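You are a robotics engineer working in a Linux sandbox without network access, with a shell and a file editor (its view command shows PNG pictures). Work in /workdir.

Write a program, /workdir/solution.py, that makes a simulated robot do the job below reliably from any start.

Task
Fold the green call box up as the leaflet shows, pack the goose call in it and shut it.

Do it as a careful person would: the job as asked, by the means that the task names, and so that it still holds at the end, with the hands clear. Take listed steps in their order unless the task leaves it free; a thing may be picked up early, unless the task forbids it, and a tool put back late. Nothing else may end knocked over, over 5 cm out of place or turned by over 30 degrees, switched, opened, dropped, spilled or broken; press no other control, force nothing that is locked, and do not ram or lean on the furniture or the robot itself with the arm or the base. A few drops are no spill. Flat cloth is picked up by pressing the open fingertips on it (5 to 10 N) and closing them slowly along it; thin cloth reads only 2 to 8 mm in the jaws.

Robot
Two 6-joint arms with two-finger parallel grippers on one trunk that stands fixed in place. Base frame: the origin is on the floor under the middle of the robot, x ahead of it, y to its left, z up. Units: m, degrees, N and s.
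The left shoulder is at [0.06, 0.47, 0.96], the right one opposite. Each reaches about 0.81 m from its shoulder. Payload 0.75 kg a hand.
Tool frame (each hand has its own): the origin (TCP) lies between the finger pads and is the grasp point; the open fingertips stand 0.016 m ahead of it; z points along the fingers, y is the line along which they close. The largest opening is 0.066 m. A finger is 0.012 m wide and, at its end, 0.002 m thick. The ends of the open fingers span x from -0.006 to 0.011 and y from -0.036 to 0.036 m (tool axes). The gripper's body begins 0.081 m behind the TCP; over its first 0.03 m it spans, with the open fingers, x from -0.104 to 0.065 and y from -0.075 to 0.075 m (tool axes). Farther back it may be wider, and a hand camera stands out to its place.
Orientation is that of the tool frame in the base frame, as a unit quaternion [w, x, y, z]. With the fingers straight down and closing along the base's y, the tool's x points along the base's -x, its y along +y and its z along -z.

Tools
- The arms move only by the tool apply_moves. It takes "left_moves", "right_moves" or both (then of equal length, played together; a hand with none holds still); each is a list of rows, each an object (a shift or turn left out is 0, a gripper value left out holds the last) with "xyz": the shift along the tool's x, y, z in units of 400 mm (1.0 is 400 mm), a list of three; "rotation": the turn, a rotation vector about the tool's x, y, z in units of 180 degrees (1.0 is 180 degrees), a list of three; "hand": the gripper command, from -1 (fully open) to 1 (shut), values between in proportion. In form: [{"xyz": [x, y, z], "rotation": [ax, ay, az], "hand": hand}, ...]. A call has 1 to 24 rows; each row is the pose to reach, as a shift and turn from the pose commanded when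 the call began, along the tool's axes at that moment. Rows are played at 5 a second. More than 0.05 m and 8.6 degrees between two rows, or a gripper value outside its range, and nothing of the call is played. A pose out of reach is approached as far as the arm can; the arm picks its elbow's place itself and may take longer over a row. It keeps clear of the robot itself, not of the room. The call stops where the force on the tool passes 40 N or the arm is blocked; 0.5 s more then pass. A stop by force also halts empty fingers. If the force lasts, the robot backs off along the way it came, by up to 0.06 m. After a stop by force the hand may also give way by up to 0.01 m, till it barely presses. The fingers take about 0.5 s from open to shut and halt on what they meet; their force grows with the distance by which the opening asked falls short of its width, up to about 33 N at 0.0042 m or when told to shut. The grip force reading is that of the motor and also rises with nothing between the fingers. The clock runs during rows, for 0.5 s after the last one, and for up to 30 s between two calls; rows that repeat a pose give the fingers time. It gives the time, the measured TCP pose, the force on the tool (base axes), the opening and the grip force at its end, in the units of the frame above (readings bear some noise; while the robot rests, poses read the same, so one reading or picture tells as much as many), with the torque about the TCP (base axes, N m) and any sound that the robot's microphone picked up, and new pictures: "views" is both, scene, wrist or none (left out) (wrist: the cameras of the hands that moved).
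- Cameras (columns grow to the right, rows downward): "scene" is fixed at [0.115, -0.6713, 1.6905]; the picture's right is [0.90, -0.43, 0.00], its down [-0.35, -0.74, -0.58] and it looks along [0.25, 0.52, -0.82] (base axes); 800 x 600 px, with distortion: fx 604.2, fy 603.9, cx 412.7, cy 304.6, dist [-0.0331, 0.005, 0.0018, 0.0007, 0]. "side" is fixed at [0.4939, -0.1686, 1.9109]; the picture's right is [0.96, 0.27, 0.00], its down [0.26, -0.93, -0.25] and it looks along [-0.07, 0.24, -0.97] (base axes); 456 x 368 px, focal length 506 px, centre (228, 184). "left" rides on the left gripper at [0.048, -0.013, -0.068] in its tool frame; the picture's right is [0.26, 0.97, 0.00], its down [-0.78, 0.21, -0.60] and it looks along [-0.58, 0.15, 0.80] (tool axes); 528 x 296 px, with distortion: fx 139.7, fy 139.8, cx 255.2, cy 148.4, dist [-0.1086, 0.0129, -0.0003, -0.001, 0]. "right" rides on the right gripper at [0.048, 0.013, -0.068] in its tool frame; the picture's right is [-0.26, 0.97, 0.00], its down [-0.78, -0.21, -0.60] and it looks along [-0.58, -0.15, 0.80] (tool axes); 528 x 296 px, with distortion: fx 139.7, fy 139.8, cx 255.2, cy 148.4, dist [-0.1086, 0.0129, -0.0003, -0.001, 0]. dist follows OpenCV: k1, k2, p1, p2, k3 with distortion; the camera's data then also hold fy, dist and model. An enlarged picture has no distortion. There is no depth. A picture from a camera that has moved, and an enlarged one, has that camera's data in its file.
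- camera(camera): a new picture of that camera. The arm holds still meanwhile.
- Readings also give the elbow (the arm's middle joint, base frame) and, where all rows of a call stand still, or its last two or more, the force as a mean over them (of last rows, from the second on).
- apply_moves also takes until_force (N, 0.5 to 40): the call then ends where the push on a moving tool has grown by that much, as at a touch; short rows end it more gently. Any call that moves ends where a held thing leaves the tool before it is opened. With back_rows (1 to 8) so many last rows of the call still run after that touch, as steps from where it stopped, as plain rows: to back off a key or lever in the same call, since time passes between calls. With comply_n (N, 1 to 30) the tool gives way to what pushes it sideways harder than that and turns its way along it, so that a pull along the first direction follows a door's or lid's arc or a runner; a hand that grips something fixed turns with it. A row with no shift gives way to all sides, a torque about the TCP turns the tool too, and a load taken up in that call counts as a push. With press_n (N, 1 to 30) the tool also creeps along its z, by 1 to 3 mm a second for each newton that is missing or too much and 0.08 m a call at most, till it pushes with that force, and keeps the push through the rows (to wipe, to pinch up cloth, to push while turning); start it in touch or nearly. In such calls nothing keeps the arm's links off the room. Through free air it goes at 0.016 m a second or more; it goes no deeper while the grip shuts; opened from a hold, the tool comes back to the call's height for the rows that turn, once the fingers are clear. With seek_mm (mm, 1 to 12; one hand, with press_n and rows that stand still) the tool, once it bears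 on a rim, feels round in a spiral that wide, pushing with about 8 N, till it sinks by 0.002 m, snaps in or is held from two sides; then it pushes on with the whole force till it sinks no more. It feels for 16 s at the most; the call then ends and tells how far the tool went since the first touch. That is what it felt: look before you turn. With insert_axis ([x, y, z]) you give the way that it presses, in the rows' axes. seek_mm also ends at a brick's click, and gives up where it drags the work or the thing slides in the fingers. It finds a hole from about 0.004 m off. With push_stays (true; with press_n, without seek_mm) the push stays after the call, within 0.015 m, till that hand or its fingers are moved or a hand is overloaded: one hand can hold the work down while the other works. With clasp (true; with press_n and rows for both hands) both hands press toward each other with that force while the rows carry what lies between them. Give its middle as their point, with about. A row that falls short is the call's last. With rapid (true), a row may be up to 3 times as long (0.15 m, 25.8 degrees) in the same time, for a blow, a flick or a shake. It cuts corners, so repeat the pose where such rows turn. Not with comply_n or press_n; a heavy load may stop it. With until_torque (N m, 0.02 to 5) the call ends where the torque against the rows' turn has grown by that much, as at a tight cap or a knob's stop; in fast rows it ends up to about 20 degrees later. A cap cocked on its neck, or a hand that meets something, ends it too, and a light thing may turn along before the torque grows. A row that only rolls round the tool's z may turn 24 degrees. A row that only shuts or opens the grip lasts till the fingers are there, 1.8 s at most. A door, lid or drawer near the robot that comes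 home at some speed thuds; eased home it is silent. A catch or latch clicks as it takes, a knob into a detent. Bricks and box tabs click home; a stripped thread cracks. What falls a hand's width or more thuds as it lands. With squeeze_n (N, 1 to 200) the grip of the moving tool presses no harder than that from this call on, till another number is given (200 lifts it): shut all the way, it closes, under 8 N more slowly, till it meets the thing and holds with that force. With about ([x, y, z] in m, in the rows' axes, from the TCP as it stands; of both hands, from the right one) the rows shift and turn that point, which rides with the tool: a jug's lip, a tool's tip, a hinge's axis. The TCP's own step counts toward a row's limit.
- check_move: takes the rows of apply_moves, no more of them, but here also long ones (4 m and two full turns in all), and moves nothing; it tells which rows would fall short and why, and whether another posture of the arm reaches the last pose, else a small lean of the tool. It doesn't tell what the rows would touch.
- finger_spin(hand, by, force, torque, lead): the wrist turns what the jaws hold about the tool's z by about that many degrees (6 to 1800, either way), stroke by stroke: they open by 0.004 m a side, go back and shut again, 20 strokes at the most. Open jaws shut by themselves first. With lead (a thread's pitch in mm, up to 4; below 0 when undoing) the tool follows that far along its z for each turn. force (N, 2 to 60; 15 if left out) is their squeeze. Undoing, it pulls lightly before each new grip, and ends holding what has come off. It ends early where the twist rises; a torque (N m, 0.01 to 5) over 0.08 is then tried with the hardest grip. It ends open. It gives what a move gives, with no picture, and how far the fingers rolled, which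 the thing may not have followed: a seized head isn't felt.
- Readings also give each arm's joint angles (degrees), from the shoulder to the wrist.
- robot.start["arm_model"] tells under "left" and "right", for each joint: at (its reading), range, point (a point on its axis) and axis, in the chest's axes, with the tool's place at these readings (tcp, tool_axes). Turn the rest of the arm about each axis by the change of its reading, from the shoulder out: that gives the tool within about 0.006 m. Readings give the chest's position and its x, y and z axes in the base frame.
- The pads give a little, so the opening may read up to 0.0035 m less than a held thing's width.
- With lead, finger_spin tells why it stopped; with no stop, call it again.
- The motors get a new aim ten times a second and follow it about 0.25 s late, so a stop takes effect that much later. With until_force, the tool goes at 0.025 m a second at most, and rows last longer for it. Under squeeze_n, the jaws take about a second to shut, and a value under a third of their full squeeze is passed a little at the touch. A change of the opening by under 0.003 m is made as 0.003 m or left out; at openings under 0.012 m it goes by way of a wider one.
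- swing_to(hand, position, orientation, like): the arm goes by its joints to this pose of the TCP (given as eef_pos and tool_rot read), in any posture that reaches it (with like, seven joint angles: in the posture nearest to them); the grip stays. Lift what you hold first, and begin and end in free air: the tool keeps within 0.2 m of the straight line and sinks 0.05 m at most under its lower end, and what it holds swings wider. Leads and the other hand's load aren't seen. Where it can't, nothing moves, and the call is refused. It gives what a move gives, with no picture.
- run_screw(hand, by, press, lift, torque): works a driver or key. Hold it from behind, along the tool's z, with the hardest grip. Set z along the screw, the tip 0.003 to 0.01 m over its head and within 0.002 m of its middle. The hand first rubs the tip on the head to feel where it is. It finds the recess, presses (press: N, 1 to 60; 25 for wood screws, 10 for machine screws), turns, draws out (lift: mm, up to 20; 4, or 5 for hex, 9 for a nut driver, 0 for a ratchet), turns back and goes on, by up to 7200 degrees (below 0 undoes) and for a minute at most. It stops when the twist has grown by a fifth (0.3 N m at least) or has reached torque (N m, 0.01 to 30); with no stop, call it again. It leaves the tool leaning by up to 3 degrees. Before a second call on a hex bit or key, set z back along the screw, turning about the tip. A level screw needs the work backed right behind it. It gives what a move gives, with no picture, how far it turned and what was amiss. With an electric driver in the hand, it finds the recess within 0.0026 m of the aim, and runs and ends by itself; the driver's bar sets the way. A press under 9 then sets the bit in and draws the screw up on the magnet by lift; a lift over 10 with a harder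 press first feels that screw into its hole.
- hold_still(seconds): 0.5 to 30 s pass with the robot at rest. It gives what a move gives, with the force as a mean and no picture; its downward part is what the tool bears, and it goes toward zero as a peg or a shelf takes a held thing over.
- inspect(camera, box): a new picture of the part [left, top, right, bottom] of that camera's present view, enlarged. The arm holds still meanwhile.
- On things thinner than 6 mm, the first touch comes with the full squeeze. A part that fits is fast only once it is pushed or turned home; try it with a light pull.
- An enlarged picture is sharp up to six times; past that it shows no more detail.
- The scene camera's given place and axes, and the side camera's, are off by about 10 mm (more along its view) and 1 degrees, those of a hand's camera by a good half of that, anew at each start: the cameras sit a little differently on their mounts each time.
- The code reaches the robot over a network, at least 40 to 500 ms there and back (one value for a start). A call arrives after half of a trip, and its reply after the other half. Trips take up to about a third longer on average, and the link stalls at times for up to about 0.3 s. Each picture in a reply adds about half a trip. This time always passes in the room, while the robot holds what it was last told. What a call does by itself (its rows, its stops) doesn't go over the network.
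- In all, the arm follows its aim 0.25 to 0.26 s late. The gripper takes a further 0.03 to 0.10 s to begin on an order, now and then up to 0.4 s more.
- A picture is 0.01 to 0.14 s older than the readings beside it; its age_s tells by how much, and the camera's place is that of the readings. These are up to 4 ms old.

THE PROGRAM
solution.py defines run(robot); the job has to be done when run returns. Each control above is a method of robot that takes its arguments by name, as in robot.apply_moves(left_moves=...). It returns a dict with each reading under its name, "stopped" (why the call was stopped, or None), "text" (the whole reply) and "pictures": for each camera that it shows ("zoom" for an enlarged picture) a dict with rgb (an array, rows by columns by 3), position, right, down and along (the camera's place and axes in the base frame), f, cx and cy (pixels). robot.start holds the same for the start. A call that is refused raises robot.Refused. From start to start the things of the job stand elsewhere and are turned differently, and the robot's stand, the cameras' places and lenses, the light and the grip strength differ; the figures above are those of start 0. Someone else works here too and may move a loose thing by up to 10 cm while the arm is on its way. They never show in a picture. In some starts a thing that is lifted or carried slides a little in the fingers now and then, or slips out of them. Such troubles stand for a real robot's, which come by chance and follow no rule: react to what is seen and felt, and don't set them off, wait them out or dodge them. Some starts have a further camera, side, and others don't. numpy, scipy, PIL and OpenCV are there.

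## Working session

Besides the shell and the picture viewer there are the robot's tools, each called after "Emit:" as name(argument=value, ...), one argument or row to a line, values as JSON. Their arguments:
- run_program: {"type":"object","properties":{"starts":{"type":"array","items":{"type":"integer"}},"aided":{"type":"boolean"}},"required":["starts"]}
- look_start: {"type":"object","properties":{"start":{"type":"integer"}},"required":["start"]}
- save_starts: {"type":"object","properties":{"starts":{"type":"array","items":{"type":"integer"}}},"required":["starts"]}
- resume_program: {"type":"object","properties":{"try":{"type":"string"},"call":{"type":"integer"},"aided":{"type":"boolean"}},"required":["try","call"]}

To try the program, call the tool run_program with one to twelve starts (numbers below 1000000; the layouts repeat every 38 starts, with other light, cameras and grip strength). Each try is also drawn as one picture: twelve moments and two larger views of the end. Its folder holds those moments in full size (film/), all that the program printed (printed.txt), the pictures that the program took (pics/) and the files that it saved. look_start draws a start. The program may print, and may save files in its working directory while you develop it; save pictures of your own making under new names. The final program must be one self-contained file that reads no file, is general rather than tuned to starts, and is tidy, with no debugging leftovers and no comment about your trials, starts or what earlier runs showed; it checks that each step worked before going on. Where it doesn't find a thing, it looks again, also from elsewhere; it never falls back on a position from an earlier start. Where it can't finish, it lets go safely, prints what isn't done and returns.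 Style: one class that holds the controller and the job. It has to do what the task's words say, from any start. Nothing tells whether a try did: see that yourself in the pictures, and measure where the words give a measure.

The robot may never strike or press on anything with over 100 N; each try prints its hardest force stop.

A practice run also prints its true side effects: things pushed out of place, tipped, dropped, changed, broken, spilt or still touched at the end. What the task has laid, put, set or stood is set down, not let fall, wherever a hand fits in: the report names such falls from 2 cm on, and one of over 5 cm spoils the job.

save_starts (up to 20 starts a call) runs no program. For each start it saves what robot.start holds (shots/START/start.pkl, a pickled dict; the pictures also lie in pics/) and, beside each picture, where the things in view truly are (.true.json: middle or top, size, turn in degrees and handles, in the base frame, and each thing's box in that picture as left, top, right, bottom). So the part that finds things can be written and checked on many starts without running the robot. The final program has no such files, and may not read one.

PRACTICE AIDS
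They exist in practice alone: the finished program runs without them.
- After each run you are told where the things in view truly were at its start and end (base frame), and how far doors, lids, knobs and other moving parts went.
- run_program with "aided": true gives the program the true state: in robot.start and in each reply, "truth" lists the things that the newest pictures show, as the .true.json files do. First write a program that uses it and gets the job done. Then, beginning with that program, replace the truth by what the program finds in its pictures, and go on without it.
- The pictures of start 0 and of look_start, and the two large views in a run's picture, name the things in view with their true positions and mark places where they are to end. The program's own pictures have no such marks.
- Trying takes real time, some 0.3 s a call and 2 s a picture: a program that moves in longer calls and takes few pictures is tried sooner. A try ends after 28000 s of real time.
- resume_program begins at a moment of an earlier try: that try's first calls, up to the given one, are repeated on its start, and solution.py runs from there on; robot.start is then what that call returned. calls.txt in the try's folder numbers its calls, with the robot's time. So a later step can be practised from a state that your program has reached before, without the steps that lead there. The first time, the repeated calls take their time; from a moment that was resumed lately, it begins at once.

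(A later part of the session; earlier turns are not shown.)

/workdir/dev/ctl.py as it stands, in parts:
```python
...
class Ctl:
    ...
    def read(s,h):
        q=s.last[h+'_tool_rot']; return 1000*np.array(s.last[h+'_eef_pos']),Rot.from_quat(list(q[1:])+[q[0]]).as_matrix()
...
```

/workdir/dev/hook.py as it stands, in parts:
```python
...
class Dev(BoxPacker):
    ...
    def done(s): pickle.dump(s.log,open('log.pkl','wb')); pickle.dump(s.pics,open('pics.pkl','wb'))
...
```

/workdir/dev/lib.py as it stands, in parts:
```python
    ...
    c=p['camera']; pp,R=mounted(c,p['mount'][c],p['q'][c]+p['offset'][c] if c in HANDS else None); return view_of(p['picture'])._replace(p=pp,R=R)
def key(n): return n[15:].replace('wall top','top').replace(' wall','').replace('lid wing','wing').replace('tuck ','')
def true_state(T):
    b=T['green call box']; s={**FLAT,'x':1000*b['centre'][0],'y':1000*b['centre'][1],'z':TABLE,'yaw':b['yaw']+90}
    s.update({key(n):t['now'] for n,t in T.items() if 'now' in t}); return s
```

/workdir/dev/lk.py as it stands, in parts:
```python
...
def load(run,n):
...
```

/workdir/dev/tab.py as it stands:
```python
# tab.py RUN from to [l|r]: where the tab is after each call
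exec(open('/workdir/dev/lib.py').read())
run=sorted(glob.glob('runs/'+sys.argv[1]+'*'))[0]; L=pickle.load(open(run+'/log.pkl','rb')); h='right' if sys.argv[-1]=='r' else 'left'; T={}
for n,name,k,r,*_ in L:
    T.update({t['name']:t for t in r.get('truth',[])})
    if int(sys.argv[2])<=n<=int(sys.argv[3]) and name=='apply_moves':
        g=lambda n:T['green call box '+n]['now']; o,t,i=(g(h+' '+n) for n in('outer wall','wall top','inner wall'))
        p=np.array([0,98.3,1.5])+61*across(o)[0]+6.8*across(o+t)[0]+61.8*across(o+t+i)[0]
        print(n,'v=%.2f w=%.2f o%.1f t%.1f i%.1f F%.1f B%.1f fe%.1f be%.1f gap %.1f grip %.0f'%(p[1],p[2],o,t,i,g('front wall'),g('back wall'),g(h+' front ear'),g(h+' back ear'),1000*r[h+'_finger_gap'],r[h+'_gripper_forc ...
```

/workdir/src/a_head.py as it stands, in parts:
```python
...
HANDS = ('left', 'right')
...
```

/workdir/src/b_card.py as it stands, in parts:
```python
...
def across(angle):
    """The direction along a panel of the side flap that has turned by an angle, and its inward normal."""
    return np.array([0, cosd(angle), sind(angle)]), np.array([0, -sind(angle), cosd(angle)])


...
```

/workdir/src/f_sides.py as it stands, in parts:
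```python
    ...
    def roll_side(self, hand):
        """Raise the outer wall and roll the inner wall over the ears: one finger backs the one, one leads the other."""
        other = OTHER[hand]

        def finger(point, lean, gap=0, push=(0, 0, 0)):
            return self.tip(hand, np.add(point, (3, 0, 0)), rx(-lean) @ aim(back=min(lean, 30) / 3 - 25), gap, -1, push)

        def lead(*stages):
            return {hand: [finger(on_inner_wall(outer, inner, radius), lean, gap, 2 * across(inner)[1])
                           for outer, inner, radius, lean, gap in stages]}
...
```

```bash
cd /workdir && python3 dev/tab.py 064 262 282; echo; python3 dev/tab.py 065 211 250; grep -n "^#2[12]" runs/065_start46/out.txt | cut -c1-200
```

```text
262 v=42.23 w=102.51 o90.4 t46.4 i8.3 F89.4 B91.4 fe103.0 be90.8 gap 57.3 grip 0 
263 v=32.49 w=49.81 o89.3 t74.0 i30.4 F89.3 B91.4 fe103.0 be89.4 gap 46.8 grip 0 
264 v=60.83 w=10.14 o88.4 t89.1 i60.9 F89.5 B91.3 fe90.0 be89.4 gap 37.5 grip 2 
265 v=74.39 w=3.55 o89.0 t89.9 i74.0 F89.5 B91.3 fe89.7 be89.4 gap 27.6 grip 3 
266 v=81.29 w=3.39 o89.1 t76.9 i93.4 F89.3 B91.2 fe89.4 be89.4 gap 13.2 grip 23 
267 v=81.52 w=3.42 o89.1 t76.3 i94.2 F89.1 B91.2 fe89.4 be89.4 gap 13.5 grip 8 
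268 v=81.74 w=3.38 o89.2 t76.1 i94.6 F89.1 B91.2 fe89.4 be89.4 gap 14.4 grip 8 
269 v=81.85 w=3.38 o89.2 t75.9 i94.9 F89.1 B91.2 fe89.4 be89.4 gap 14.7 grip 8 
270 v=81.97 w=3.41 o89.2 t75.5 i95.4 F89.1 B91.2 fe89.4 be89.4 gap 15.0 grip 7 
271 v=82.19 w=3.39 o89.2 t75.3 i95.8 F89.1 B91.2 fe89.4 be89.4 gap 15.6 grip 8 
272 v=82.41 w=3.38 o89.2 t75.1 i96.2 F89.1 B91.2 fe89.4 be89.4 gap 16.5 grip 8 
273 v=82.62 w=3.37 o89.2 t74.9 i96.6 F89.1 B91.2 fe89.4 be89.4 gap 16.5 grip 8 
274 v=78.40 w=81.18 o51.8 t47.7 i56.6 F89.0 B91.1 fe89.4 be88.4 gap 29.7 grip 0 
275 v=78.54 w=81.22 o51.7 t47.7 i56.6 F89.0 B91.1 fe89.4 be88.4 gap 29.7 grip 0 
276 v=78.13 w=80.15 o51.6 t48.3 i57.1 F88.7 B91.1 fe89.4 be88.4 gap 0.0 grip 18 
277 v=73.03 w=67.10 o52.1 t54.3 i63.4 F88.7 B81.6 fe89.4 be92.0 gap 0.0 grip 18 
278 v=72.77 w=66.89 o52.4 t53.4 i64.4 F88.7 B81.8 fe89.4 be92.6 gap 0.0 grip 18 
279 v=78.40 w=81.18 o51.8 t47.7 i56.6 F88.7 B81.8 fe89.4 be88.5 gap 0.0 grip 18 
280 v=78.40 w=81.18 o51.8 t47.7 i56.6 F88.7 B81.8 fe89.4 be88.5 gap 66.0 grip 0 

211 v=36.00 w=92.21 o90.5 t56.6 i8.0 F90.1 B91.2 fe103.2 be95.3 gap 55.9 grip 0 
212 v=34.55 w=39.34 o89.5 t94.8 i17.2 F90.3 B91.3 fe104.2 be95.2 gap 46.6 grip 0 
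213 v=56.01 w=11.79 o89.1 t97.9 i46.8 F90.3 B91.3 fe92.9 be93.6 gap 37.0 grip 1 
214 v=71.06 w=3.65 o89.2 t97.9 i62.7 F90.3 B91.3 fe90.8 be91.0 gap 26.3 grip 2 
215 v=92.07 w=3.16 o90.0 t68.8 i111.3 F90.4 B91.4 fe89.5 be89.5 gap 8.1 grip 33 
216 v=91.93 w=3.07 o90.0 t69.6 i110.4 F90.3 B91.4 fe89.5 be89.5 gap 9.2 grip 6 
217 v=91.91 w=3.01 o90.0 t70.1 i109.9 F90.3 B91.4 fe89.5 be89.5 gap 9.6 grip 7 
218 v=91.90 w=2.99 o90.0 t70.3 i109.7 F90.3 B91.4 fe89.5 be89.5 gap 10.0 grip 8 
219 v=91.78 w=2.98 o89.9 t70.5 i109.4 F90.3 B91.4 fe89.5 be89.5 gap 10.4 grip 10 
220 v=90.69 w=2.96 o89.8 t70.9 i108.0 F90.3 B91.4 fe89.5 be89.5 gap 11.8 grip 8 
221 v=90.79 w=2.93 o89.8 t71.2 i107.8 F90.3 B91.4 fe89.5 be89.5 gap 12.6 grip 7 
222 v=90.79 w=2.93 o89.8 t71.2 i107.8 F90.3 B91.4 fe89.5 be89.5 gap 14.4 grip 8 
223 v=90.79 w=2.94 o89.8 t71.1 i107.9 F90.3 B91.4 fe89.5 be89.5 gap 30.3 grip 0 
224 v=90.79 w=2.94 o89.8 t71.1 i107.9 F90.3 B91.4 fe89.5 be89.5 gap 30.3 grip 0 
225 v=90.79 w=2.94 o89.8 t71.1 i107.9 F90.2 B91.4 fe89.5 be89.5 gap 0.0 grip 26 
226 v=90.78 w=2.91 o89.7 t71.5 i107.5 F90.2 B91.4 fe89.5 be89.5 gap 0.0 grip 26 
227 v=90.76 w=2.85 o89.7 t72.0 i107.0 F90.2 B91.4 fe89.5 be89.5 gap 0.0 grip 25 
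228 v=90.77 w=2.88 o89.7 t71.7 i107.3 F90.2 B91.4 fe89.5 be89.5 gap 0.0 grip 27 
229 v=90.77 w=2.88 o89.7 t71.7 i107.3 F90.2 B91.4 fe89.5 be89.5 gap 65.9 grip 0 
234 v=90.77 w=2.88 o89.7 t71.7 i107.3 F90.2 B91.4 fe89.5 be89.5 gap 0.0 grip 26 
235 v=90.67 w=2.90 o89.7 t71.6 i107.3 F90.2 B91.4 fe89.5 be89.5 gap 0.0 grip 25 
236 v=90.76 w=2.85 o89.7 t72.0 i107.0 F90.2 B91.4 fe89.5 be89.5 gap 0.0 grip 25 
237 v=90.77 w=2.88 o89.7 t71.7 i107.3 F90.2 B91.4 fe89.5 be89.5 gap 0.0 grip 26 
238 v=90.77 w=2.88 o89.7 t71.7 i107.3 F90.2 B91.4 fe89.5 be89.5 gap 65.9 grip 0 
243 v=90.77 w=2.88 o89.7 t71.7 i107.3 F90.2 B91.4 fe89.5 be89.5 gap 0.0 grip 25 
244 v=90.77 w=2.88 o89.7 t71.7 i107.3 F90.2 B91.4 fe89.5 be89.5 gap 0.0 grip 25 
245 v=90.76 w=2.85 o89.7 t72.0 i107.0 F90.2 B91.4 fe89.5 be89.5 gap 0.0 grip 24 
246 v=90.77 w=2.88 o89.7 t71.7 i107.3 F90.2 B91.4 fe89.5 be89.5 gap 0.0 grip 25 
247 v=90.77 w=2.88 o89.7 t71.7 i107.3 F90.2 B91.4 fe89.5 be89.5 gap 65.9 grip 0 
12:#210 R[24 77 72] e[-0 1 0] g0.0 | Lt=57
13:#211 R[8 75 48] e[-3 -1 -2] g0.0 | B=91 Lbe=95 Lfe=103 Li=8 Lo=90 Rbe=99 Rfe=104 box=(406,-7,741,-8)
14:#212 L[5 54 54] e[2 1 1] | Lfe=104 Li=17 Lt=95
15:#213 L[4 62 37] e[1 1 -0] | Lbe=94 Lfe=93 Li=47 Lo=89 Lt=98 Rfe=103
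16:#214 L[3 70 28] e[-0 -3 2] | Lbe=91 Lfe=91 Li=63
17:#215 L[3 90 31] e[-2 -4 1] g8.1 F[12 -12 -9] | Lbe=90 Lfe=90 Li=111 Lo=90 Lt=69 Rbe=98 Rfe=102 box=(406,-5,742,-9)
18:#216 L[2 90 27] e[-3 -4 -1] g9.2 | Li=110 Lt=70 box=(406,-5,741,-9)
19:#217 L[2 90 22] e[-3 -4 -3] g9.6 |
20:#218 L[2 90 20] e[-3 -4 -2] g10.0 |
21:#219 L[2 89 17] e[-3 -5 -2] g10.4 | Li=109
22:#220 L[2 88 14] e[-3 -5 -2] g11.8 | Li=108 Lt=71
23:#221 L[2 88 13] e[-3 -6 -0] g12.6 |
24:#222 L[3 87 12] e[-2 -6 2] g14.4 | Rbe=97
25:#223 L[6 94 101] e[1 -0 1] | Rbe=98 box=(405,-5,741,-8)
26:#224 R[-10 124 110] e[-0 -1 -0] g0.0 | Rbe=95 Rfe=101 box=(404,-5,741,-8)
28:#225 L[-5 83 73] e[-0 1 -1] g0.0 |
29:#226 L[-6 83 67] e[-1 1 2] g0.0 F[-2 2 18] | Lt=72
30:#227 L[-6 83 67] e[-0 1 2] g0.0 F[-8 2 25] | Li=107
31:#228 L[-6 110 110] e[-1 0 -0] g0.0 | box=(404,-4,741,-8)
32:#229 L[-52 168 199] e[1 1 -1] R[36 276 201] e[2 -1 1] |
```

```bash
cd /workdir && cat dev/lib.py && cat > dev/tabmap.py <<'E'
exec(open('/workdir/dev/lib.py').read())
img=np.full((800,1100,3),255,np.uint8)
X=lambda v:int((v-88)*200+50); Y=lambda w:int(760-w*200)
for v in np.arange(88,93.1,.5): cv2.line(img,(X(v),0),(X(v),800),(225,225,225),1); cv2.putText(img,'%.1f'%v,(X(v)-15,790),0,.45,(0,0,0))
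for w in np.arange(0,3.7,.5): cv2.line(img,(0,Y(w)),(1100,Y(w)),(225,225,225),1); cv2.putText(img,'%.1f'%w,(2,Y(w)),0,.45,(0,0,0))
rng=np.random.default_rng(0)
for run in sorted(glob.glob('runs/*')):
    try: L=pickle.load(open(run+'/log.pkl','rb'))
    except Exception: continue
    T={}; last={}; col={h:tuple(int(c) for c in rng.integers(0,200,3)) for h in HANDS}; seq={h:[] for h in HANDS}; done=set()
    for n,name,k,r,*_ in L:
        T.update({t['name']:t for t in r.get('truth',[])})
        for h in HANDS:
            try: o,t,i=(T['green call box '+h+' '+m]['now'] for m in('outer wall','wall top','inner wall'))
            except KeyError: continue
            p=np.array([0,98.3,1.5])+61*across(o)[0]+6.8*across(o+t)[0]+61.8*across(o+t+i)[0]
            if p[1]>88 and p[2]<3.7 and h not in done:
                q=(X(p[1]),Y(p[2]))
                if q==last.get(h): continue
                cl='click' in (r.get('heard') or '')
                cv2.circle(img,q,6 if cl else 3,col[h],1 if cl else -1)
                if h in last: cv2.line(img,last[h],q,col[h],1)
                last[h]=q; seq[h].append('%.1f/%.2f%s'%(p[1],p[2],'*' if cl else ''))
                if p[2]<1.5: done.add(h)
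            else: last.pop(h,None)
    for h in HANDS:
        if seq[h] and (len(seq[h])>1): print(run[5:],h[0],*seq[h][:16])
cv2.imwrite('dev/tabmap.png',img)
E
python3 dev/tabmap.py
```

```text
import glob,pickle,json,time,sys,os
exec(''.join(open(f).read() for f in sorted(glob.glob('/workdir/src/*.py')) if 'z_' not in f))
np.set_printoptions(precision=1,suppress=True,linewidth=200)
def draw(view,rgb,box,k=2,crop=True):
    im=cv2.resize(np.asarray(rgb)[...,::-1].copy(),None,fx=k,fy=k,interpolation=cv2.INTER_CUBIC)
    P,_,N=folded(box); px=project(view,seen_side(view,P,N)); q=(px+.5)*k-.5
    for i in range(len(RIMS)): cv2.polylines(im,[np.round(16*q[OWNER==i]).astype(np.int32)],True,(255,0,255),1,cv2.LINE_AA,4)
    i,p,_,_=edges(view,box,2)
    for u in (p+.5)*k-.5: cv2.circle(im,tuple(np.round(u).astype(int)),1,(0,255,255),-1)
    if crop:
        lo=np.clip(q.min(0)-25,0,None).astype(int); hi=np.clip(q.max(0)+25,lo+20,None).astype(int); im=im[lo[1]:hi[1],lo[0]:hi[0]]
    return im
def sheet(ims,cols,w=400,h=300,out='/tmp/t.png'):
    T=[]
    for im in ims:
        t=np.zeros((h,w,3),np.uint8)
        if im.size:
            k=min(w/im.shape[1],h/im.shape[0]); im=cv2.resize(im,(max(1,int(im.shape[1]*k)),max(1,int(im.shape[0]*k))),interpolation=cv2.INTER_AREA); t[:im.shape[0],:im.shape[1]]=im
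        T.append(t)
    while len(T)%cols: T.append(0*T[0])
    cv2.imwrite(out,np.vstack([np.hstack(T[i:i+cols]) for i in range(0,len(T),cols)]))
def V(p):
    c=p['camera']; pp,R=mounted(c,p['mount'][c],p['q'][c]+p['offset'][c] if c in HANDS else None); return view_of(p['picture'])._replace(p=pp,R=R)
def key(n): return n[15:].replace('wall top','top').replace(' wall','').replace('lid wing','wing').replace('tuck ','')
def true_state(T):
    b=T['green call box']; s={**FLAT,'x':1000*b['centre'][0],'y':1000*b['centre'][1],'z':TABLE,'yaw':b['yaw']+90}
    s.update({key(n):t['now'] for n,t in T.items() if 'now' in t}); return s
007_start8 l 227.9/1.50 227.9/2.40
009_start8 l 227.9/2.40 227.9/1.49
011_start8 r 227.9/1.50 227.9/1.73 227.9/1.95 227.9/1.73 227.9/2.40 227.9/2.18
014_start8 l 227.9/1.50 227.9/1.95
015_start8 l 227.9/1.50 227.9/1.73 227.9/2.86
015_start8 r 227.9/1.50 227.9/1.95 227.9/2.18
016_start8 r 227.9/1.50 227.9/1.73 227.9/1.50 227.9/1.73
018_start8 r 227.9/1.50 227.9/1.73 227.9/1.50
019_start8 l 227.9/1.50 227.9/2.63 227.9/1.50 227.9/3.08 227.9/2.63 227.9/2.86 227.9/2.63 227.9/1.50
019_start8 r 227.9/1.50 227.9/1.73 227.9/1.50 227.9/2.18 227.9/1.50 227.9/2.86 227.9/2.63 227.9/2.40 227.9/1.50 227.9/1.74
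020_start8 r 227.9/1.50 227.9/1.73 227.9/2.29 227.9/1.61
022_start8 r 227.9/1.50 227.9/1.73
023_start8 r 227.9/1.50 227.9/1.95 227.9/1.73 227.9/1.50
024_start8 r 227.9/1.50 227.9/1.73 227.9/1.50 227.9/1.73 227.9/1.50 227.9/1.95 227.9/1.73 227.9/1.50 227.9/1.73
025_start8 r 227.9/1.50 227.9/1.73 227.9/1.95 227.9/1.73 227.9/1.50 227.9/1.73 227.9/1.50 227.9/1.73 227.9/1.95 227.9/1.73 227.9/1.50 227.9/1.73 227.9/1.50 227.9/1.73 227.9/1.50 227.9/1.95
026_start8 r 227.9/1.50 227.9/1.73 227.9/1.95 227.9/1.73 227.9/1.50 227.9/1.95 227.9/1.73 227.9/2.86 227.9/2.63 227.9/1.95 227.9/1.73 227.9/1.50 227.9/3.19 227.9/2.18 227.9/1.95 227.9/1.50
031_start8 r 227.9/1.50 227.9/1.73 227.9/1.50 227.9/1.95 227.9/2.63 227.9/1.50
032_start8 r 227.9/1.50 227.9/2.40 227.9/2.63 227.9/1.74
033_start8 l 227.9/1.73 227.9/1.50 227.9/1.86
033_start8 r 227.9/1.85 227.9/2.07 227.9/1.85 227.9/2.07 227.9/2.53 227.9/2.41 227.9/2.18
034_start8 r 227.9/2.18 227.9/2.41 227.9/2.63
035_start8 l 227.9/2.09 92.0/3.17 91.9/3.19 92.0/3.18
035_start8 r 227.9/2.18 227.9/1.95 91.9/3.21 92.0/3.25
036_start8 r 227.9/1.95 227.9/2.86 227.9/2.63 227.9/3.54 227.9/2.63 227.9/2.18 227.9/1.95 227.9/1.42
037_start8 l 227.9/2.09 92.0/3.03 90.4/3.10
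037_start8 r 227.9/2.18 227.9/3.46 227.9/2.78 227.9/3.01
039_start8 l 91.9/3.03 92.0/3.03 91.9/3.03 91.9/1.86* 92.0/1.84 92.0/1.61 90.7/1.68 90.8/0.23
039_start8 r 227.9/3.34 227.9/2.89
040_start8 l 227.9/2.31 92.1/3.15 92.0/3.15 92.0/1.80* 90.7/1.85 90.8/0.18
040_start8 r 227.9/2.18 227.9/1.95 227.9/3.23 227.9/2.78 227.9/2.54 227.9/2.77 92.1/3.15 92.0/3.16 92.0/1.62* 90.8/1.69 90.8/0.26
047_start19 r 227.9/1.50 227.9/2.34 227.9/2.22
047_start8 r 227.9/1.50 227.9/1.95 227.9/1.73
048_start12 l 227.9/1.50 227.9/1.73 227.9/1.50 227.9/1.73 227.9/1.95 227.9/2.18 227.9/2.06 227.9/2.29 227.9/2.06 227.9/2.29
048_start12 r 227.9/1.50 227.9/1.73 227.9/2.18 227.9/1.95 227.9/2.63 227.9/2.40 227.9/2.18 227.9/1.95
048_start2 l 227.9/1.50 227.9/1.73 227.9/1.50 227.9/1.73 227.9/1.50 227.9/1.73 227.9/2.18 227.9/1.95 227.9/1.73 227.9/2.40 227.9/1.95 227.9/1.73
048_start2 r 227.9/1.50 227.9/1.46
048_start21 l 227.9/1.50 227.9/1.95 227.9/1.73 227.9/1.95
048_start21 r 227.9/1.50 227.9/1.73 227.9/1.50 227.9/1.95 227.9/2.63 227.9/2.40 227.9/2.18 227.9/1.95
048_start36 l 227.9/1.50 227.9/1.95 227.9/1.50
048_start36 r 227.9/1.50 227.9/1.36
049_start21 r 227.9/1.50 227.9/2.18 227.9/1.50
050_start12 l 227.9/1.50 227.9/1.73
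050_start12 r 227.9/1.73 227.9/2.40 227.9/1.73 227.9/1.50
051_start21 l 227.9/2.18 227.9/2.40 227.9/2.29 227.9/2.51 227.9/2.74
051_start21 r 227.9/1.50 227.9/1.95 227.9/2.40 227.9/2.86 227.9/2.63 227.9/2.74 227.9/2.51 227.9/2.86 227.9/2.63 227.9/3.31 227.9/2.86
052_start1 l 227.9/1.50 227.9/1.73 227.9/1.50 227.9/1.73 227.9/2.18 227.9/1.95 227.9/1.50 227.9/1.95 227.9/2.18 227.9/1.50 227.9/1.95 227.9/1.50 227.9/1.86 227.9/2.09 227.9/1.86 92.0/3.01
052_start1 r 227.9/1.50 227.9/2.46 227.9/2.44 227.9/2.67 227.9/2.22 227.9/3.68 227.9/3.11 227.9/1.98 227.9/1.86 227.9/2.09 227.9/1.98 227.9/1.75 227.9/1.98 227.9/3.13 227.9/2.90 227.9/3.56
052_start3 l 227.9/1.50 227.9/1.73 227.9/1.50 227.9/1.62 227.9/1.85 227.9/2.75 227.9/2.52 227.9/2.40 227.9/2.18 227.9/1.95
052_start3 r 227.9/1.50 227.9/1.26
052_start5 l 227.9/1.50 227.9/1.73 227.9/1.61 227.9/1.83
052_start5 r 227.9/1.50 227.9/1.73 227.9/1.50 227.9/1.95 227.9/1.73
052_start7 l 227.9/1.50 227.9/1.73 227.9/1.95 227.9/2.18 227.9/1.95 227.9/2.18
052_start7 r 227.9/1.50 227.9/1.73 227.9/1.50
054_start1 l 227.9/1.86 92.0/3.09 92.0/3.00 92.0/3.07 92.0/2.96 90.7/2.43 92.0/2.33 92.1/1.78* 90.7/1.76 90.8/0.31
054_start1 r 227.9/1.75 227.9/1.98 227.9/2.20 227.9/3.13 227.9/2.90 227.9/3.68 227.9/3.23 227.9/3.00 92.0/3.00 92.0/1.81* 90.8/1.63 90.8/0.22
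055_start40 l 227.9/1.50 227.9/1.95 227.9/1.73 227.9/1.50 227.9/1.73 227.9/2.40 227.9/1.91 227.2/-12.08
055_start40 r 227.9/1.50 227.9/1.48
055_start41 l 227.9/1.50 227.9/1.73 227.9/1.50 227.9/1.73 227.9/1.50 227.9/2.86 227.8/-2.34
055_start41 r 227.9/1.50 227.9/1.73 227.9/1.50 227.9/1.73 227.9/1.50 227.9/0.82
055_start43 l 227.9/1.50 227.9/1.73 227.9/1.95 227.9/1.50 227.9/1.27
055_start43 r 227.9/1.50 227.9/1.49
055_start45 l 227.9/1.50 227.9/1.73 227.9/2.18 227.9/1.50 227.9/2.18 227.9/3.07 227.9/-0.10
055_start45 r 227.9/1.50 227.9/1.73 227.9/1.50 227.9/2.86 227.9/2.63 227.9/2.40 227.9/0.37
057_start43 r 227.9/1.61 227.9/1.50
058_start43 r 227.9/1.61 227.9/1.50
059_start40 l 227.9/1.50 227.9/1.73 227.9/1.50 227.9/2.18 227.9/1.50 227.9/2.40 227.9/1.50 227.9/1.73 227.9/1.50 227.9/1.95 227.9/1.73 92.0/3.21 92.0/2.63 92.0/2.63 90.7/2.36 92.0/2.22
059_start40 r 227.9/1.50 227.9/1.48
059_start41 l 227.9/1.50 227.9/1.73 227.9/1.95 227.9/1.73 227.9/1.50 227.9/2.18 227.9/1.50 227.9/2.18 227.9/1.50 227.9/1.73 227.9/1.50 227.9/1.73 227.9/1.95 92.0/3.35 92.0/3.14 92.1/3.14
059_start41 r 227.9/1.50 227.9/1.73 227.9/2.18 227.9/1.95 227.9/1.73 227.9/2.40 227.9/2.18 227.9/2.51 227.9/1.50 227.9/1.73 227.9/1.39
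059_start43 l 227.9/1.50 227.9/1.73 227.9/1.50 227.9/1.73 227.9/1.50 227.9/1.73 227.9/1.50 227.9/2.18 227.9/2.40 227.9/1.50 227.9/1.38
059_start43 r 227.9/1.50 227.9/1.50
059_start45 l 227.9/1.50 227.9/1.73 227.9/1.95 227.9/1.50 227.9/1.95 227.9/1.50 227.9/2.18 227.9/1.95 227.9/1.50 227.9/1.73 92.0/3.26 91.9/1.86* 92.0/1.87 90.7/1.93 90.8/0.19
059_start45 r 227.9/1.50 227.9/1.72 227.9/1.84 227.9/2.18 227.9/1.51 227.9/1.63 227.9/3.11 227.9/2.88 227.9/1.87 227.9/1.99 227.9/1.89 227.9/1.67 227.9/2.12 227.9/2.73 227.9/2.28 227.9/2.39
060_start41 l 227.9/1.95 92.0/2.86 92.0/2.73 92.0/2.69 92.0/2.61 92.0/2.52 91.9/2.40 92.0/2.09 91.9/1.90*
061_start42 l 227.9/1.50 227.9/0.60
061_start42 r 227.9/1.50 227.9/1.73 227.9/1.50 227.9/1.73 227.9/2.18 227.9/1.95 227.9/1.73 227.9/2.06 227.9/2.29 227.9/1.61 227.9/1.50
061_start44 l 227.9/1.50 227.9/1.62 227.9/1.85 227.9/1.73 227.9/1.50 227.9/1.73 227.9/1.50 227.9/1.73 227.9/2.18 227.9/1.50 227.9/1.38
061_start44 r 227.9/1.50 227.9/2.46 227.9/2.44 227.9/2.22 227.9/3.00 227.9/3.11 227.9/1.98 227.9/2.21 227.9/1.98 227.9/1.86 227.9/2.31 227.9/3.01 227.9/2.55 227.9/2.78 227.9/3.23 227.9/3.57
061_start46 l 227.9/1.50 227.9/1.73 227.9/1.50 227.9/2.40 227.9/1.73 227.9/1.50 227.9/2.63 227.9/1.50 227.9/1.73 227.9/1.50 227.9/1.73 92.0/3.25 91.9/3.26 92.0/3.25 92.0/3.26
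061_start46 r 227.9/1.50 227.9/2.18 227.9/1.95 227.9/1.73 227.9/1.72 227.9/1.95 227.9/1.51 227.9/1.62 227.9/1.85 227.9/1.62 227.9/1.85 227.9/3.70 227.9/3.25 227.9/3.02 227.9/3.25 227.9/3.58
061_start47 l 227.9/1.50 227.9/-0.08
061_start47 r 227.9/1.50 227.9/1.73 227.9/1.27
062_start44 l 227.9/1.95 92.0/3.34 91.9/3.34 92.0/3.30 91.1/3.34 88.6/3.49 88.1/3.26 90.4/3.12 92.0/3.07
062_start44 r 227.9/1.86 227.9/2.76 227.9/3.13 227.9/2.67 227.9/2.90
063_start44 l 92.0/3.34 92.0/3.04 92.0/2.97 92.0/2.90 91.8/2.74 90.8/2.63 90.8/2.52 90.7/2.39 90.7/2.38
065_start46 l 227.9/1.95 92.1/3.16 91.9/3.07 91.9/3.01 91.9/2.99 91.8/2.98 90.7/2.96 90.8/2.93 90.8/2.94 90.8/2.91 90.8/2.85 90.8/2.88 90.7/2.90 90.8/2.85 90.8/2.88 90.8/2.85
065_start46 r 227.9/1.62 227.9/2.07 227.9/3.58 227.9/3.35 227.9/3.13 227.9/3.57 227.9/3.46 227.9/3.11 227.9/2.89
```

```bash
cd /workdir && cat > dev/tabmap.py <<'E'
exec(open('/workdir/dev/lib.py').read())
for run in [r for a in sys.argv[1:] for r in sorted(glob.glob('runs/'+a+'*'))]:
    try: L=pickle.load(open(run+'/log.pkl','rb'))
    except Exception: continue
    T={}; done=set()
    for n,name,k,r,cmd,goal,*ex in L:
        T.update({t['name']:t for t in r.get('truth',[])})
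        for h in HANDS:
            try: o,t,i=(T['green call box '+h+' '+m]['now'] for m in('outer wall','wall top','inner wall'))
            except KeyError: continue
            p=np.array([0,98.3,1.5])+61*across(o)[0]+6.8*across(o+t)[0]+61.8*across(o+t+i)[0]
            if 70<p[1]<95 and p[2]<3.9 and h not in done and ex and h+'_moves' in ex[0]['moves']:
                print(run[5:],h[0],n,'%.1f/%.2f t%.1f i%.1f gap%.1f grip%.0f push%.0f Fz%.0f rows%d'%(p[1],p[2],t,i,1000*r[h+'_finger_gap'],r[h+'_gripper_force'],-goal[h][3][2],r[h+'_wrist_force'][2],len(ex[0]['moves'][h+'_moves'])),[w for w in ex[0]['where'] if w not in('move','play','call')][-1],r.get('heard') or '')
                if p[2]<1.2: done.add(h)
E
python3 dev/tabmap.py 054 059 060 063 065
```

```text
054_start1 l 214 72.3/3.63 t94.8 i67.0 gap24.1 grip1 push1 Fz7 rows1 roll_side 
054_start1 l 215 72.7/3.60 t93.9 i68.3 gap21.5 grip7 push-0 Fz-8 rows3 roll_side 
054_start1 l 216 72.8/3.61 t93.5 i68.8 gap23.2 grip9 push8 Fz20 rows7 roll_side 
054_start1 l 217 74.1/3.59 t90.4 i73.2 gap22.3 grip5 push-0 Fz-9 rows2 roll_side 
054_start1 l 218 74.5/3.60 t89.2 i74.8 gap21.5 grip9 push-0 Fz-8 rows3 roll_side 
054_start1 l 219 74.9/3.54 t88.7 i75.7 gap22.0 grip12 push11 Fz26 rows7 roll_side 
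054_start1 l 220 78.5/3.47 t81.3 i86.5 gap18.8 grip9 push-0 Fz-7 rows2 roll_side 
054_start1 l 221 79.8/3.45 t79.0 i89.9 gap17.7 grip12 push-0 Fz-6 rows3 roll_side 
054_start1 l 222 81.6/3.36 t76.4 i94.2 gap17.1 grip14 push14 Fz26 rows7 roll_side 
054_start1 l 223 84.6/3.36 t72.1 i101.2 gap14.5 grip5 push-0 Fz-9 rows3 roll_side 
054_start1 l 224 92.0/3.09 t69.4 i110.7 gap8.7 grip17 push-0 Fz-7 rows3 roll_side 
054_start1 l 225 92.0/3.00 t70.2 i109.9 gap9.0 grip16 push18 Fz28 rows7 roll_side 
054_start1 l 226 86.6/3.41 t69.4 i105.6 gap14.2 grip1 push-0 Fz-9 rows3 roll_side 
054_start1 l 227 92.0/3.07 t69.6 i110.5 gap9.0 grip23 push-0 Fz-3 rows3 roll_side 
054_start1 l 228 92.0/2.96 t70.6 i109.5 gap8.7 grip21 push22 Fz34 rows7 roll_side 
054_start1 l 229 90.7/2.43 t75.7 i103.4 gap13.9 grip1 push-0 Fz-9 rows3 roll_side 
054_start1 l 230 92.0/2.33 t76.3 i104.0 gap8.7 grip26 push-0 Fz-4 rows3 roll_side 
054_start1 l 231 92.1/1.78 t80.8 i99.7 gap8.7 grip25 push27 Fz37 rows7 roll_side click
054_start1 l 232 90.7/1.76 t81.5 i97.7 gap29.6 grip0 push-0 Fz-7 rows8 roll_side 
054_start1 l 234 90.7/1.76 t81.5 i97.7 gap0.0 grip26 push-0 Fz5 rows10 roll_side 
054_start1 l 235 90.8/0.31 t93.8 i85.5 gap0.0 grip25 push8 Fz15 rows4 roll_side 
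054_start1 r 254 71.7/3.63 t96.6 i64.6 gap22.3 grip8 push-0 Fz-10 rows3 roll_side 
054_start1 r 255 71.9/3.60 t96.3 i65.1 gap22.6 grip9 push8 Fz21 rows7 roll_side 
054_start1 r 256 74.1/3.59 t90.4 i73.2 gap21.5 grip5 push-0 Fz-12 rows2 roll_side 
054_start1 r 257 77.7/3.50 t82.8 i84.2 gap18.6 grip9 push-0 Fz-11 rows3 roll_side 
054_start1 r 258 79.1/3.44 t80.5 i87.8 gap18.6 grip12 push11 Fz26 rows7 roll_side 
054_start1 r 259 85.2/3.32 t71.6 i102.2 gap13.9 grip4 push-0 Fz-0 rows2 roll_side 
054_start1 r 263 92.0/3.00 t70.2 i109.9 gap8.4 grip21 push-0 Fz-8 rows3 roll_side 
054_start1 r 264 92.0/1.81 t80.3 i100.1 gap8.4 grip21 push14 Fz32 rows7 roll_side click
054_start1 r 265 90.8/1.63 t82.6 i96.7 gap29.6 grip0 push-0 Fz-8 rows8 roll_side 
054_start1 r 266 90.8/1.63 t82.6 i96.7 gap0.0 grip25 push-0 Fz5 rows10 roll_side 
054_start1 r 267 90.8/0.22 t94.2 i85.1 gap0.0 grip24 push8 Fz15 rows4 roll_side 
059_start40 l 210 70.2/3.70 t98.0 i61.8 gap27.0 grip2 push1 Fz6 rows1 roll_side 
059_start40 l 211 92.0/3.21 t68.3 i111.7 gap8.2 grip31 push-0 Fz-7 rows3 roll_side 
059_start40 l 212 92.0/2.63 t73.4 i106.8 gap8.3 grip31 push14 Fz1 rows6 roll_side 
059_start40 l 215 90.7/2.36 t76.3 i102.8 gap16.3 grip0 push-0 Fz-8 rows2 roll_side 
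059_start40 l 216 92.0/2.22 t77.1 i103.2 gap8.3 grip31 push-0 Fz7 rows3 roll_side 
059_start40 l 217 92.0/1.84 t80.3 i100.1 gap8.3 grip32 push19 Fz0 rows6 roll_side click
059_start40 l 220 90.7/1.93 t80.1 i99.1 gap30.2 grip0 push-0 Fz-7 rows7 roll_side 
059_start40 l 222 90.7/1.93 t80.1 i99.1 gap0.0 grip24 push-0 Fz5 rows10 roll_side 
059_start40 l 223 90.8/0.26 t94.1 i85.2 gap0.0 grip24 push8 Fz16 rows4 roll_side 
059_start40 r 242 92.1/3.14 t69.0 i111.1 gap8.2 grip30 push-0 Fz-9 rows3 roll_side 
059_start40 r 243 92.0/2.65 t73.2 i107.0 gap8.3 grip32 push14 Fz0 rows6 roll_side 
059_start40 r 246 92.0/2.09 t78.5 i101.8 gap16.5 grip1 push-0 Fz-10 rows2 roll_side 
059_start40 r 247 92.0/2.10 t78.2 i102.1 gap8.3 grip31 push-0 Fz6 rows3 roll_side 
059_start40 r 248 92.0/1.80 t80.5 i99.9 gap8.3 grip31 push19 Fz1 rows6 roll_side click
059_start40 r 251 90.7/1.92 t80.2 i99.0 gap30.2 grip0 push-0 Fz-7 rows7 roll_side 
059_start40 r 252 90.7/1.92 t80.2 i99.0 gap0.0 grip25 push-0 Fz5 rows10 roll_side 
059_start40 r 253 90.9/0.13 t94.8 i84.6 gap0.0 grip24 push8 Fz16 rows4 roll_side 
059_start41 l 216 92.0/3.35 t67.0 i113.0 gap8.3 grip33 push-0 Fz-11 rows3 roll_side 
059_start41 l 217 92.0/3.14 t68.9 i111.1 gap8.3 grip33 push14 Fz1 rows6 roll_side 
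059_start41 l 220 85.7/3.74 t67.3 i106.8 gap13.8 grip1 push-0 Fz-8 rows2 roll_side 
059_start41 l 221 91.9/3.06 t69.7 i110.3 gap8.5 grip17 push-0 Fz4 rows3 roll_side 
059_start41 l 222 92.0/2.82 t71.5 i108.6 gap8.3 grip33 push19 Fz34 rows6 roll_side 
059_start41 l 223 86.6/3.66 t67.0 i107.9 gap13.8 grip1 push-0 Fz-8 rows3 roll_side 
059_start41 l 224 92.0/3.04 t69.9 i110.2 gap8.5 grip33 push-0 Fz3 rows3 roll_side 
059_start41 l 225 92.0/2.69 t72.7 i107.5 gap8.3 grip33 push22 Fz36 rows6 roll_side 
059_start41 l 226 90.7/2.75 t72.8 i106.2 gap16.3 grip0 push-0 Fz-8 rows3 roll_side 
059_start41 l 227 92.0/2.70 t72.9 i107.3 gap8.3 grip33 push-0 Fz8 rows3 roll_side 
059_start41 l 228 92.1/2.17 t77.5 i102.9 gap8.3 grip33 push22 Fz-1 rows6 roll_side 
059_start41 l 231 90.8/2.36 t76.3 i102.9 gap16.3 grip0 push-0 Fz-7 rows2 roll_side 
059_start41 l 232 90.8/2.36 t76.3 i102.9 gap30.2 grip0 push-0 Fz-7 rows7 roll_side 
059_start41 l 234 90.8/2.36 t76.3 i102.9 gap66.0 grip0 push-0 Fz-2 rows8 travel 
059_start41 l 239 90.8/2.36 t76.3 i102.9 gap66.0 grip0 push-0 Fz-1 rows16 travel 
059_start41 l 242 90.9/2.46 t75.4 i103.8 gap0.0 grip26 push-0 Fz4 rows10 travel 
059_start41 l 243 90.8/2.47 t75.3 i103.8 gap0.0 grip25 push-0 Fz5 rows5 roll_side 
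059_start41 l 244 90.8/2.47 t75.3 i103.8 gap0.0 grip26 push-0 Fz5 rows4 roll_side 
059_start41 l 246 90.8/2.47 t75.3 i103.8 gap62.5 grip0 push0 Fz5 rows10 roll_side 
059_start41 l 247 90.8/2.59 t74.2 i104.9 gap56.5 grip0 push2 Fz-7 rows9 roll_side 
059_start41 l 252 90.7/2.56 t73.9 i105.1 gap46.5 grip0 push2 Fz2 rows4 roll_side 
059_start41 l 253 90.7/2.65 t73.8 i105.2 gap36.5 grip0 push1 Fz3 rows2 roll_side 
059_start41 l 254 90.7/2.63 t73.8 i105.2 gap25.5 grip0 push1 Fz4 rows1 roll_side 
059_start41 l 255 92.0/2.69 t73.1 i107.1 gap8.3 grip33 push-0 Fz-9 rows3 roll_side 
059_start41 l 256 92.0/2.58 t73.9 i106.3 gap8.3 grip33 push14 Fz36 rows6 roll_side 
059_start41 l 257 90.8/2.58 t73.9 i105.2 gap16.3 grip0 push-0 Fz-8 rows3 roll_side 
059_start41 l 258 92.0/2.61 t73.8 i106.4 gap8.3 grip33 push-0 Fz6 rows3 roll_side 
059_start41 l 259 92.0/2.48 t74.5 i105.7 gap8.3 grip33 push19 Fz-0 rows6 roll_side 
059_start41 l 262 85.1/3.71 t68.3 i105.3 gap14.0 grip1 push-0 Fz-9 rows2 roll_side 
059_start41 l 263 92.1/3.11 t69.2 i110.9 gap8.0 grip33 push-0 Fz3 rows3 roll_side 
059_start41 l 264 92.0/2.79 t72.1 i108.1 gap8.3 grip33 push22 Fz1 rows6 roll_side 
059_start41 l 267 84.5/3.89 t67.4 i105.6 gap14.5 grip1 push-0 Fz-9 rows2 roll_side 
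059_start41 l 268 92.1/3.44 t66.1 i113.9 gap8.3 grip31 push-0 Fz4 rows3 roll_side 
059_start41 l 269 92.0/2.96 t70.6 i109.5 gap8.3 grip31 push22 Fz0 rows6 roll_side 
059_start41 l 272 85.7/3.75 t67.2 i106.9 gap14.0 grip0 push-0 Fz-8 rows2 roll_side 
059_start43 l 251 71.8/3.65 t96.2 i65.1 gap26.3 grip1 push1 Fz8 rows1 roll_side 
059_start43 l 252 91.9/3.06 t69.7 i110.3 gap8.1 grip30 push-0 Fz-7 rows3 roll_side 
059_start43 l 253 92.0/2.99 t70.3 i109.8 gap8.1 grip30 push14 Fz0 rows6 roll_side 
059_start43 l 256 83.2/3.38 t73.8 i98.2 gap15.2 grip2 push-0 Fz-9 rows2 roll_side 
059_start43 l 257 91.9/3.01 t70.1 i109.9 gap8.5 grip16 push-0 Fz4 rows3 roll_side 
059_start43 l 258 92.1/1.69 t81.7 i98.8 gap8.5 grip30 push19 Fz1 rows6 roll_side click
059_start43 l 261 90.7/1.83 t80.9 i98.3 gap30.3 grip0 push-0 Fz-8 rows7 roll_side 
059_start43 l 263 90.7/1.83 t80.9 i98.3 gap0.0 grip23 push-0 Fz4 rows10 roll_side 
059_start43 l 264 90.9/0.30 t93.8 i85.6 gap0.0 grip23 push8 Fz16 rows4 roll_side 
059_start43 r 283 92.0/3.15 t68.9 i111.1 gap8.1 grip30 push-0 Fz-8 rows3 roll_side 
059_start43 r 284 92.0/2.36 t75.8 i104.5 gap8.1 grip30 push14 Fz-1 rows6 roll_side 
059_start43 r 287 90.7/2.35 t76.4 i102.7 gap16.3 grip0 push-0 Fz-8 rows2 roll_side 
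059_start43 r 288 92.1/2.17 t77.6 i102.8 gap8.5 grip30 push-0 Fz9 rows3 roll_side 
059_start43 r 289 92.0/1.53 t82.8 i97.6 gap8.5 grip30 push19 Fz1 rows6 roll_side click
059_start43 r 292 90.7/1.65 t82.5 i96.7 gap30.3 grip0 push-0 Fz-8 rows7 roll_side 
059_start43 r 293 90.7/1.65 t82.5 i96.7 gap0.0 grip24 push-0 Fz5 rows10 roll_side 
059_start43 r 294 90.8/0.15 t94.7 i84.6 gap0.0 grip24 push8 Fz17 rows4 roll_side 
059_start45 l 235 71.3/3.65 t97.7 i63.1 gap26.2 grip2 push1 Fz8 rows1 roll_side 
059_start45 l 236 92.0/3.26 t67.8 i112.2 gap8.2 grip33 push-0 Fz-9 rows3 roll_side 
059_start45 l 237 91.9/1.86 t80.4 i99.9 gap8.5 grip33 push14 Fz-0 rows6 roll_side click
059_start45 l 240 90.7/1.93 t80.1 i99.1 gap30.4 grip0 push-0 Fz-8 rows7 roll_side 
059_start45 l 242 90.7/1.93 t80.1 i99.1 gap0.0 grip25 push-0 Fz4 rows10 roll_side 
059_start45 l 243 90.8/0.19 t94.8 i84.5 gap0.0 grip26 push8 Fz16 rows4 roll_side 
059_start45 r 262 92.0/3.19 t68.4 i111.6 gap8.2 grip32 push-0 Fz-7 rows3 roll_side 
059_start45 r 263 92.0/1.86 t79.9 i100.5 gap8.4 grip33 push14 Fz38 rows6 roll_side click
059_start45 r 264 90.7/1.72 t81.9 i97.3 gap30.5 grip0 push-0 Fz-7 rows8 roll_side 
059_start45 r 265 90.7/1.72 t81.9 i97.3 gap0.0 grip25 push-0 Fz5 rows10 roll_side 
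059_start45 r 266 90.7/0.33 t93.7 i85.6 gap0.0 grip26 push8 Fz14 rows4 roll_side 
060_start41 l 215 71.2/3.66 t97.9 i62.8 gap26.5 grip1 push1 Fz6 rows1 roll_side 
060_start41 l 216 71.3/3.65 t97.7 i63.1 gap22.7 grip6 push-0 Fz11 rows5 run 
060_start41 l 217 71.5/3.59 t97.6 i63.4 gap22.7 grip6 push-0 Fz11 rows5 run 
060_start41 l 218 71.6/3.60 t97.2 i63.9 gap22.5 grip9 push-0 Fz11 rows5 run 
060_start41 l 219 71.8/3.60 t96.6 i64.7 gap22.2 grip12 push-0 Fz11 rows5 run 
060_start41 l 220 72.1/3.58 t95.8 i65.8 gap22.0 grip16 push-0 Fz11 rows5 run 
060_start41 l 221 72.5/3.56 t94.8 i67.2 gap21.5 grip18 push-0 Fz11 rows5 run 
060_start41 l 222 92.0/2.86 t71.6 i108.5 gap8.5 grip26 push-0 Fz12 rows5 run 
060_start41 l 223 92.0/2.73 t72.7 i107.5 gap8.5 grip20 push-0 Fz12 rows5 run 
060_start41 l 224 92.0/2.69 t73.1 i107.1 gap8.5 grip20 push-0 Fz10 rows5 run 
060_start41 l 225 92.0/2.61 t73.8 i106.4 gap8.8 grip14 push-0 Fz9 rows5 run 
060_start41 l 226 92.0/2.52 t74.7 i105.5 gap8.8 grip10 push-0 Fz9 rows5 run 
060_start41 l 227 91.9/2.40 t75.7 i104.5 gap8.8 grip10 push-0 Fz9 rows5 run 
060_start41 l 228 92.0/2.09 t78.5 i101.8 gap9.0 grip7 push-0 Fz7 rows5 run 
060_start41 l 229 91.9/1.90 t80.1 i100.2 gap9.2 grip4 push-0 Fz6 rows5 run click
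063_start44 l 248 92.0/3.34 t67.1 i112.9 gap8.3 grip33 push-0 Fz-12 rows4 run 
063_start44 l 249 92.0/3.04 t69.9 i110.2 gap9.3 grip6 push6 Fz10 rows4 run 
063_start44 l 250 92.0/2.97 t70.5 i109.6 gap9.7 grip8 push6 Fz7 rows4 run 
063_start44 l 251 92.0/2.90 t71.2 i108.9 gap9.7 grip8 push6 Fz7 rows4 run 
063_start44 l 252 91.8/2.74 t72.6 i107.4 gap10.5 grip7 push6 Fz10 rows4 run 
063_start44 l 253 90.8/2.63 t73.9 i105.2 gap12.0 grip8 push6 Fz8 rows4 run 
063_start44 l 254 90.8/2.52 t74.9 i104.2 gap13.2 grip9 push6 Fz12 rows4 run 
063_start44 l 255 90.7/2.39 t76.0 i103.1 gap14.3 grip10 push6 Fz12 rows4 run 
063_start44 l 256 90.7/2.38 t76.1 i103.0 gap30.3 grip0 push-0 Fz5 rows3 run 
065_start46 l 214 71.1/3.65 t97.9 i62.7 gap26.3 grip2 push1 Fz6 rows1 roll_side 
065_start46 l 215 92.1/3.16 t68.8 i111.3 gap8.1 grip33 push-0 Fz-9 rows4 seat_tab 
065_start46 l 216 91.9/3.07 t69.6 i110.4 gap9.2 grip6 push6 Fz10 rows4 seat_tab 
065_start46 l 217 91.9/3.01 t70.1 i109.9 gap9.6 grip7 push6 Fz8 rows4 seat_tab 
065_start46 l 218 91.9/2.99 t70.3 i109.7 gap10.0 grip8 push6 Fz9 rows4 seat_tab 
065_start46 l 219 91.8/2.98 t70.5 i109.4 gap10.4 grip10 push6 Fz12 rows4 seat_tab 
065_start46 l 220 90.7/2.96 t70.9 i108.0 gap11.8 grip8 push6 Fz9 rows4 seat_tab 
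065_start46 l 221 90.8/2.93 t71.2 i107.8 gap12.6 grip7 push6 Fz12 rows4 seat_tab 
065_start46 l 222 90.8/2.93 t71.2 i107.8 gap14.4 grip8 push6 Fz16 rows4 seat_tab 
065_start46 l 223 90.8/2.94 t71.1 i107.9 gap30.3 grip0 push-0 Fz-6 rows9 seat_tab 
065_start46 l 225 90.8/2.94 t71.1 i107.9 gap0.0 grip26 push-0 Fz5 rows10 press_side 
065_start46 l 226 90.8/2.91 t71.5 i107.5 gap0.0 grip26 push8 Fz18 rows4 press_side 
065_start46 l 227 90.8/2.85 t72.0 i107.0 gap0.0 grip25 push14 Fz25 rows2 press_side 
065_start46 l 228 90.8/2.88 t71.7 i107.3 gap0.0 grip27 push-0 Fz-8 rows5 press_side 
065_start46 l 229 90.8/2.88 t71.7 i107.3 gap65.9 grip0 push-0 Fz-2 rows5 travel 
065_start46 l 234 90.8/2.88 t71.7 i107.3 gap0.0 grip26 push-0 Fz4 rows5 press_side 
065_start46 l 235 90.7/2.90 t71.6 i107.3 gap0.0 grip25 push8 Fz20 rows4 press_side 
065_start46 l 236 90.8/2.85 t72.0 i107.0 gap0.0 grip25 push14 Fz23 rows2 press_side 
065_start46 l 237 90.8/2.88 t71.7 i107.3 gap0.0 grip26 push-0 Fz-7 rows5 press_side 
065_start46 l 238 90.8/2.88 t71.7 i107.3 gap65.9 grip0 push-0 Fz-2 rows3 travel 
065_start46 l 243 90.8/2.88 t71.7 i107.3 gap0.0 grip25 push-0 Fz5 rows4 press_side 
065_start46 l 244 90.8/2.88 t71.7 i107.3 gap0.0 grip25 push8 Fz19 rows4 press_side 
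065_start46 l 245 90.8/2.85 t72.0 i107.0 gap0.0 grip24 push14 Fz27 rows2 press_side 
065_start46 l 246 90.8/2.88 t71.7 i107.3 gap0.0 grip25 push-0 Fz-8 rows5 press_side 
065_start46 l 247 90.8/2.88 t71.7 i107.3 gap65.9 grip0 push-0 Fz-2 rows3 travel 
065_start46 l 253 90.8/2.88 t71.7 i107.3 gap65.9 grip0 push-0 Fz-6 rows11 withdraw 
065_start46 l 256 90.8/2.88 t71.7 i107.3 gap65.9 grip0 push-0 Fz0 rows6 travel 
```

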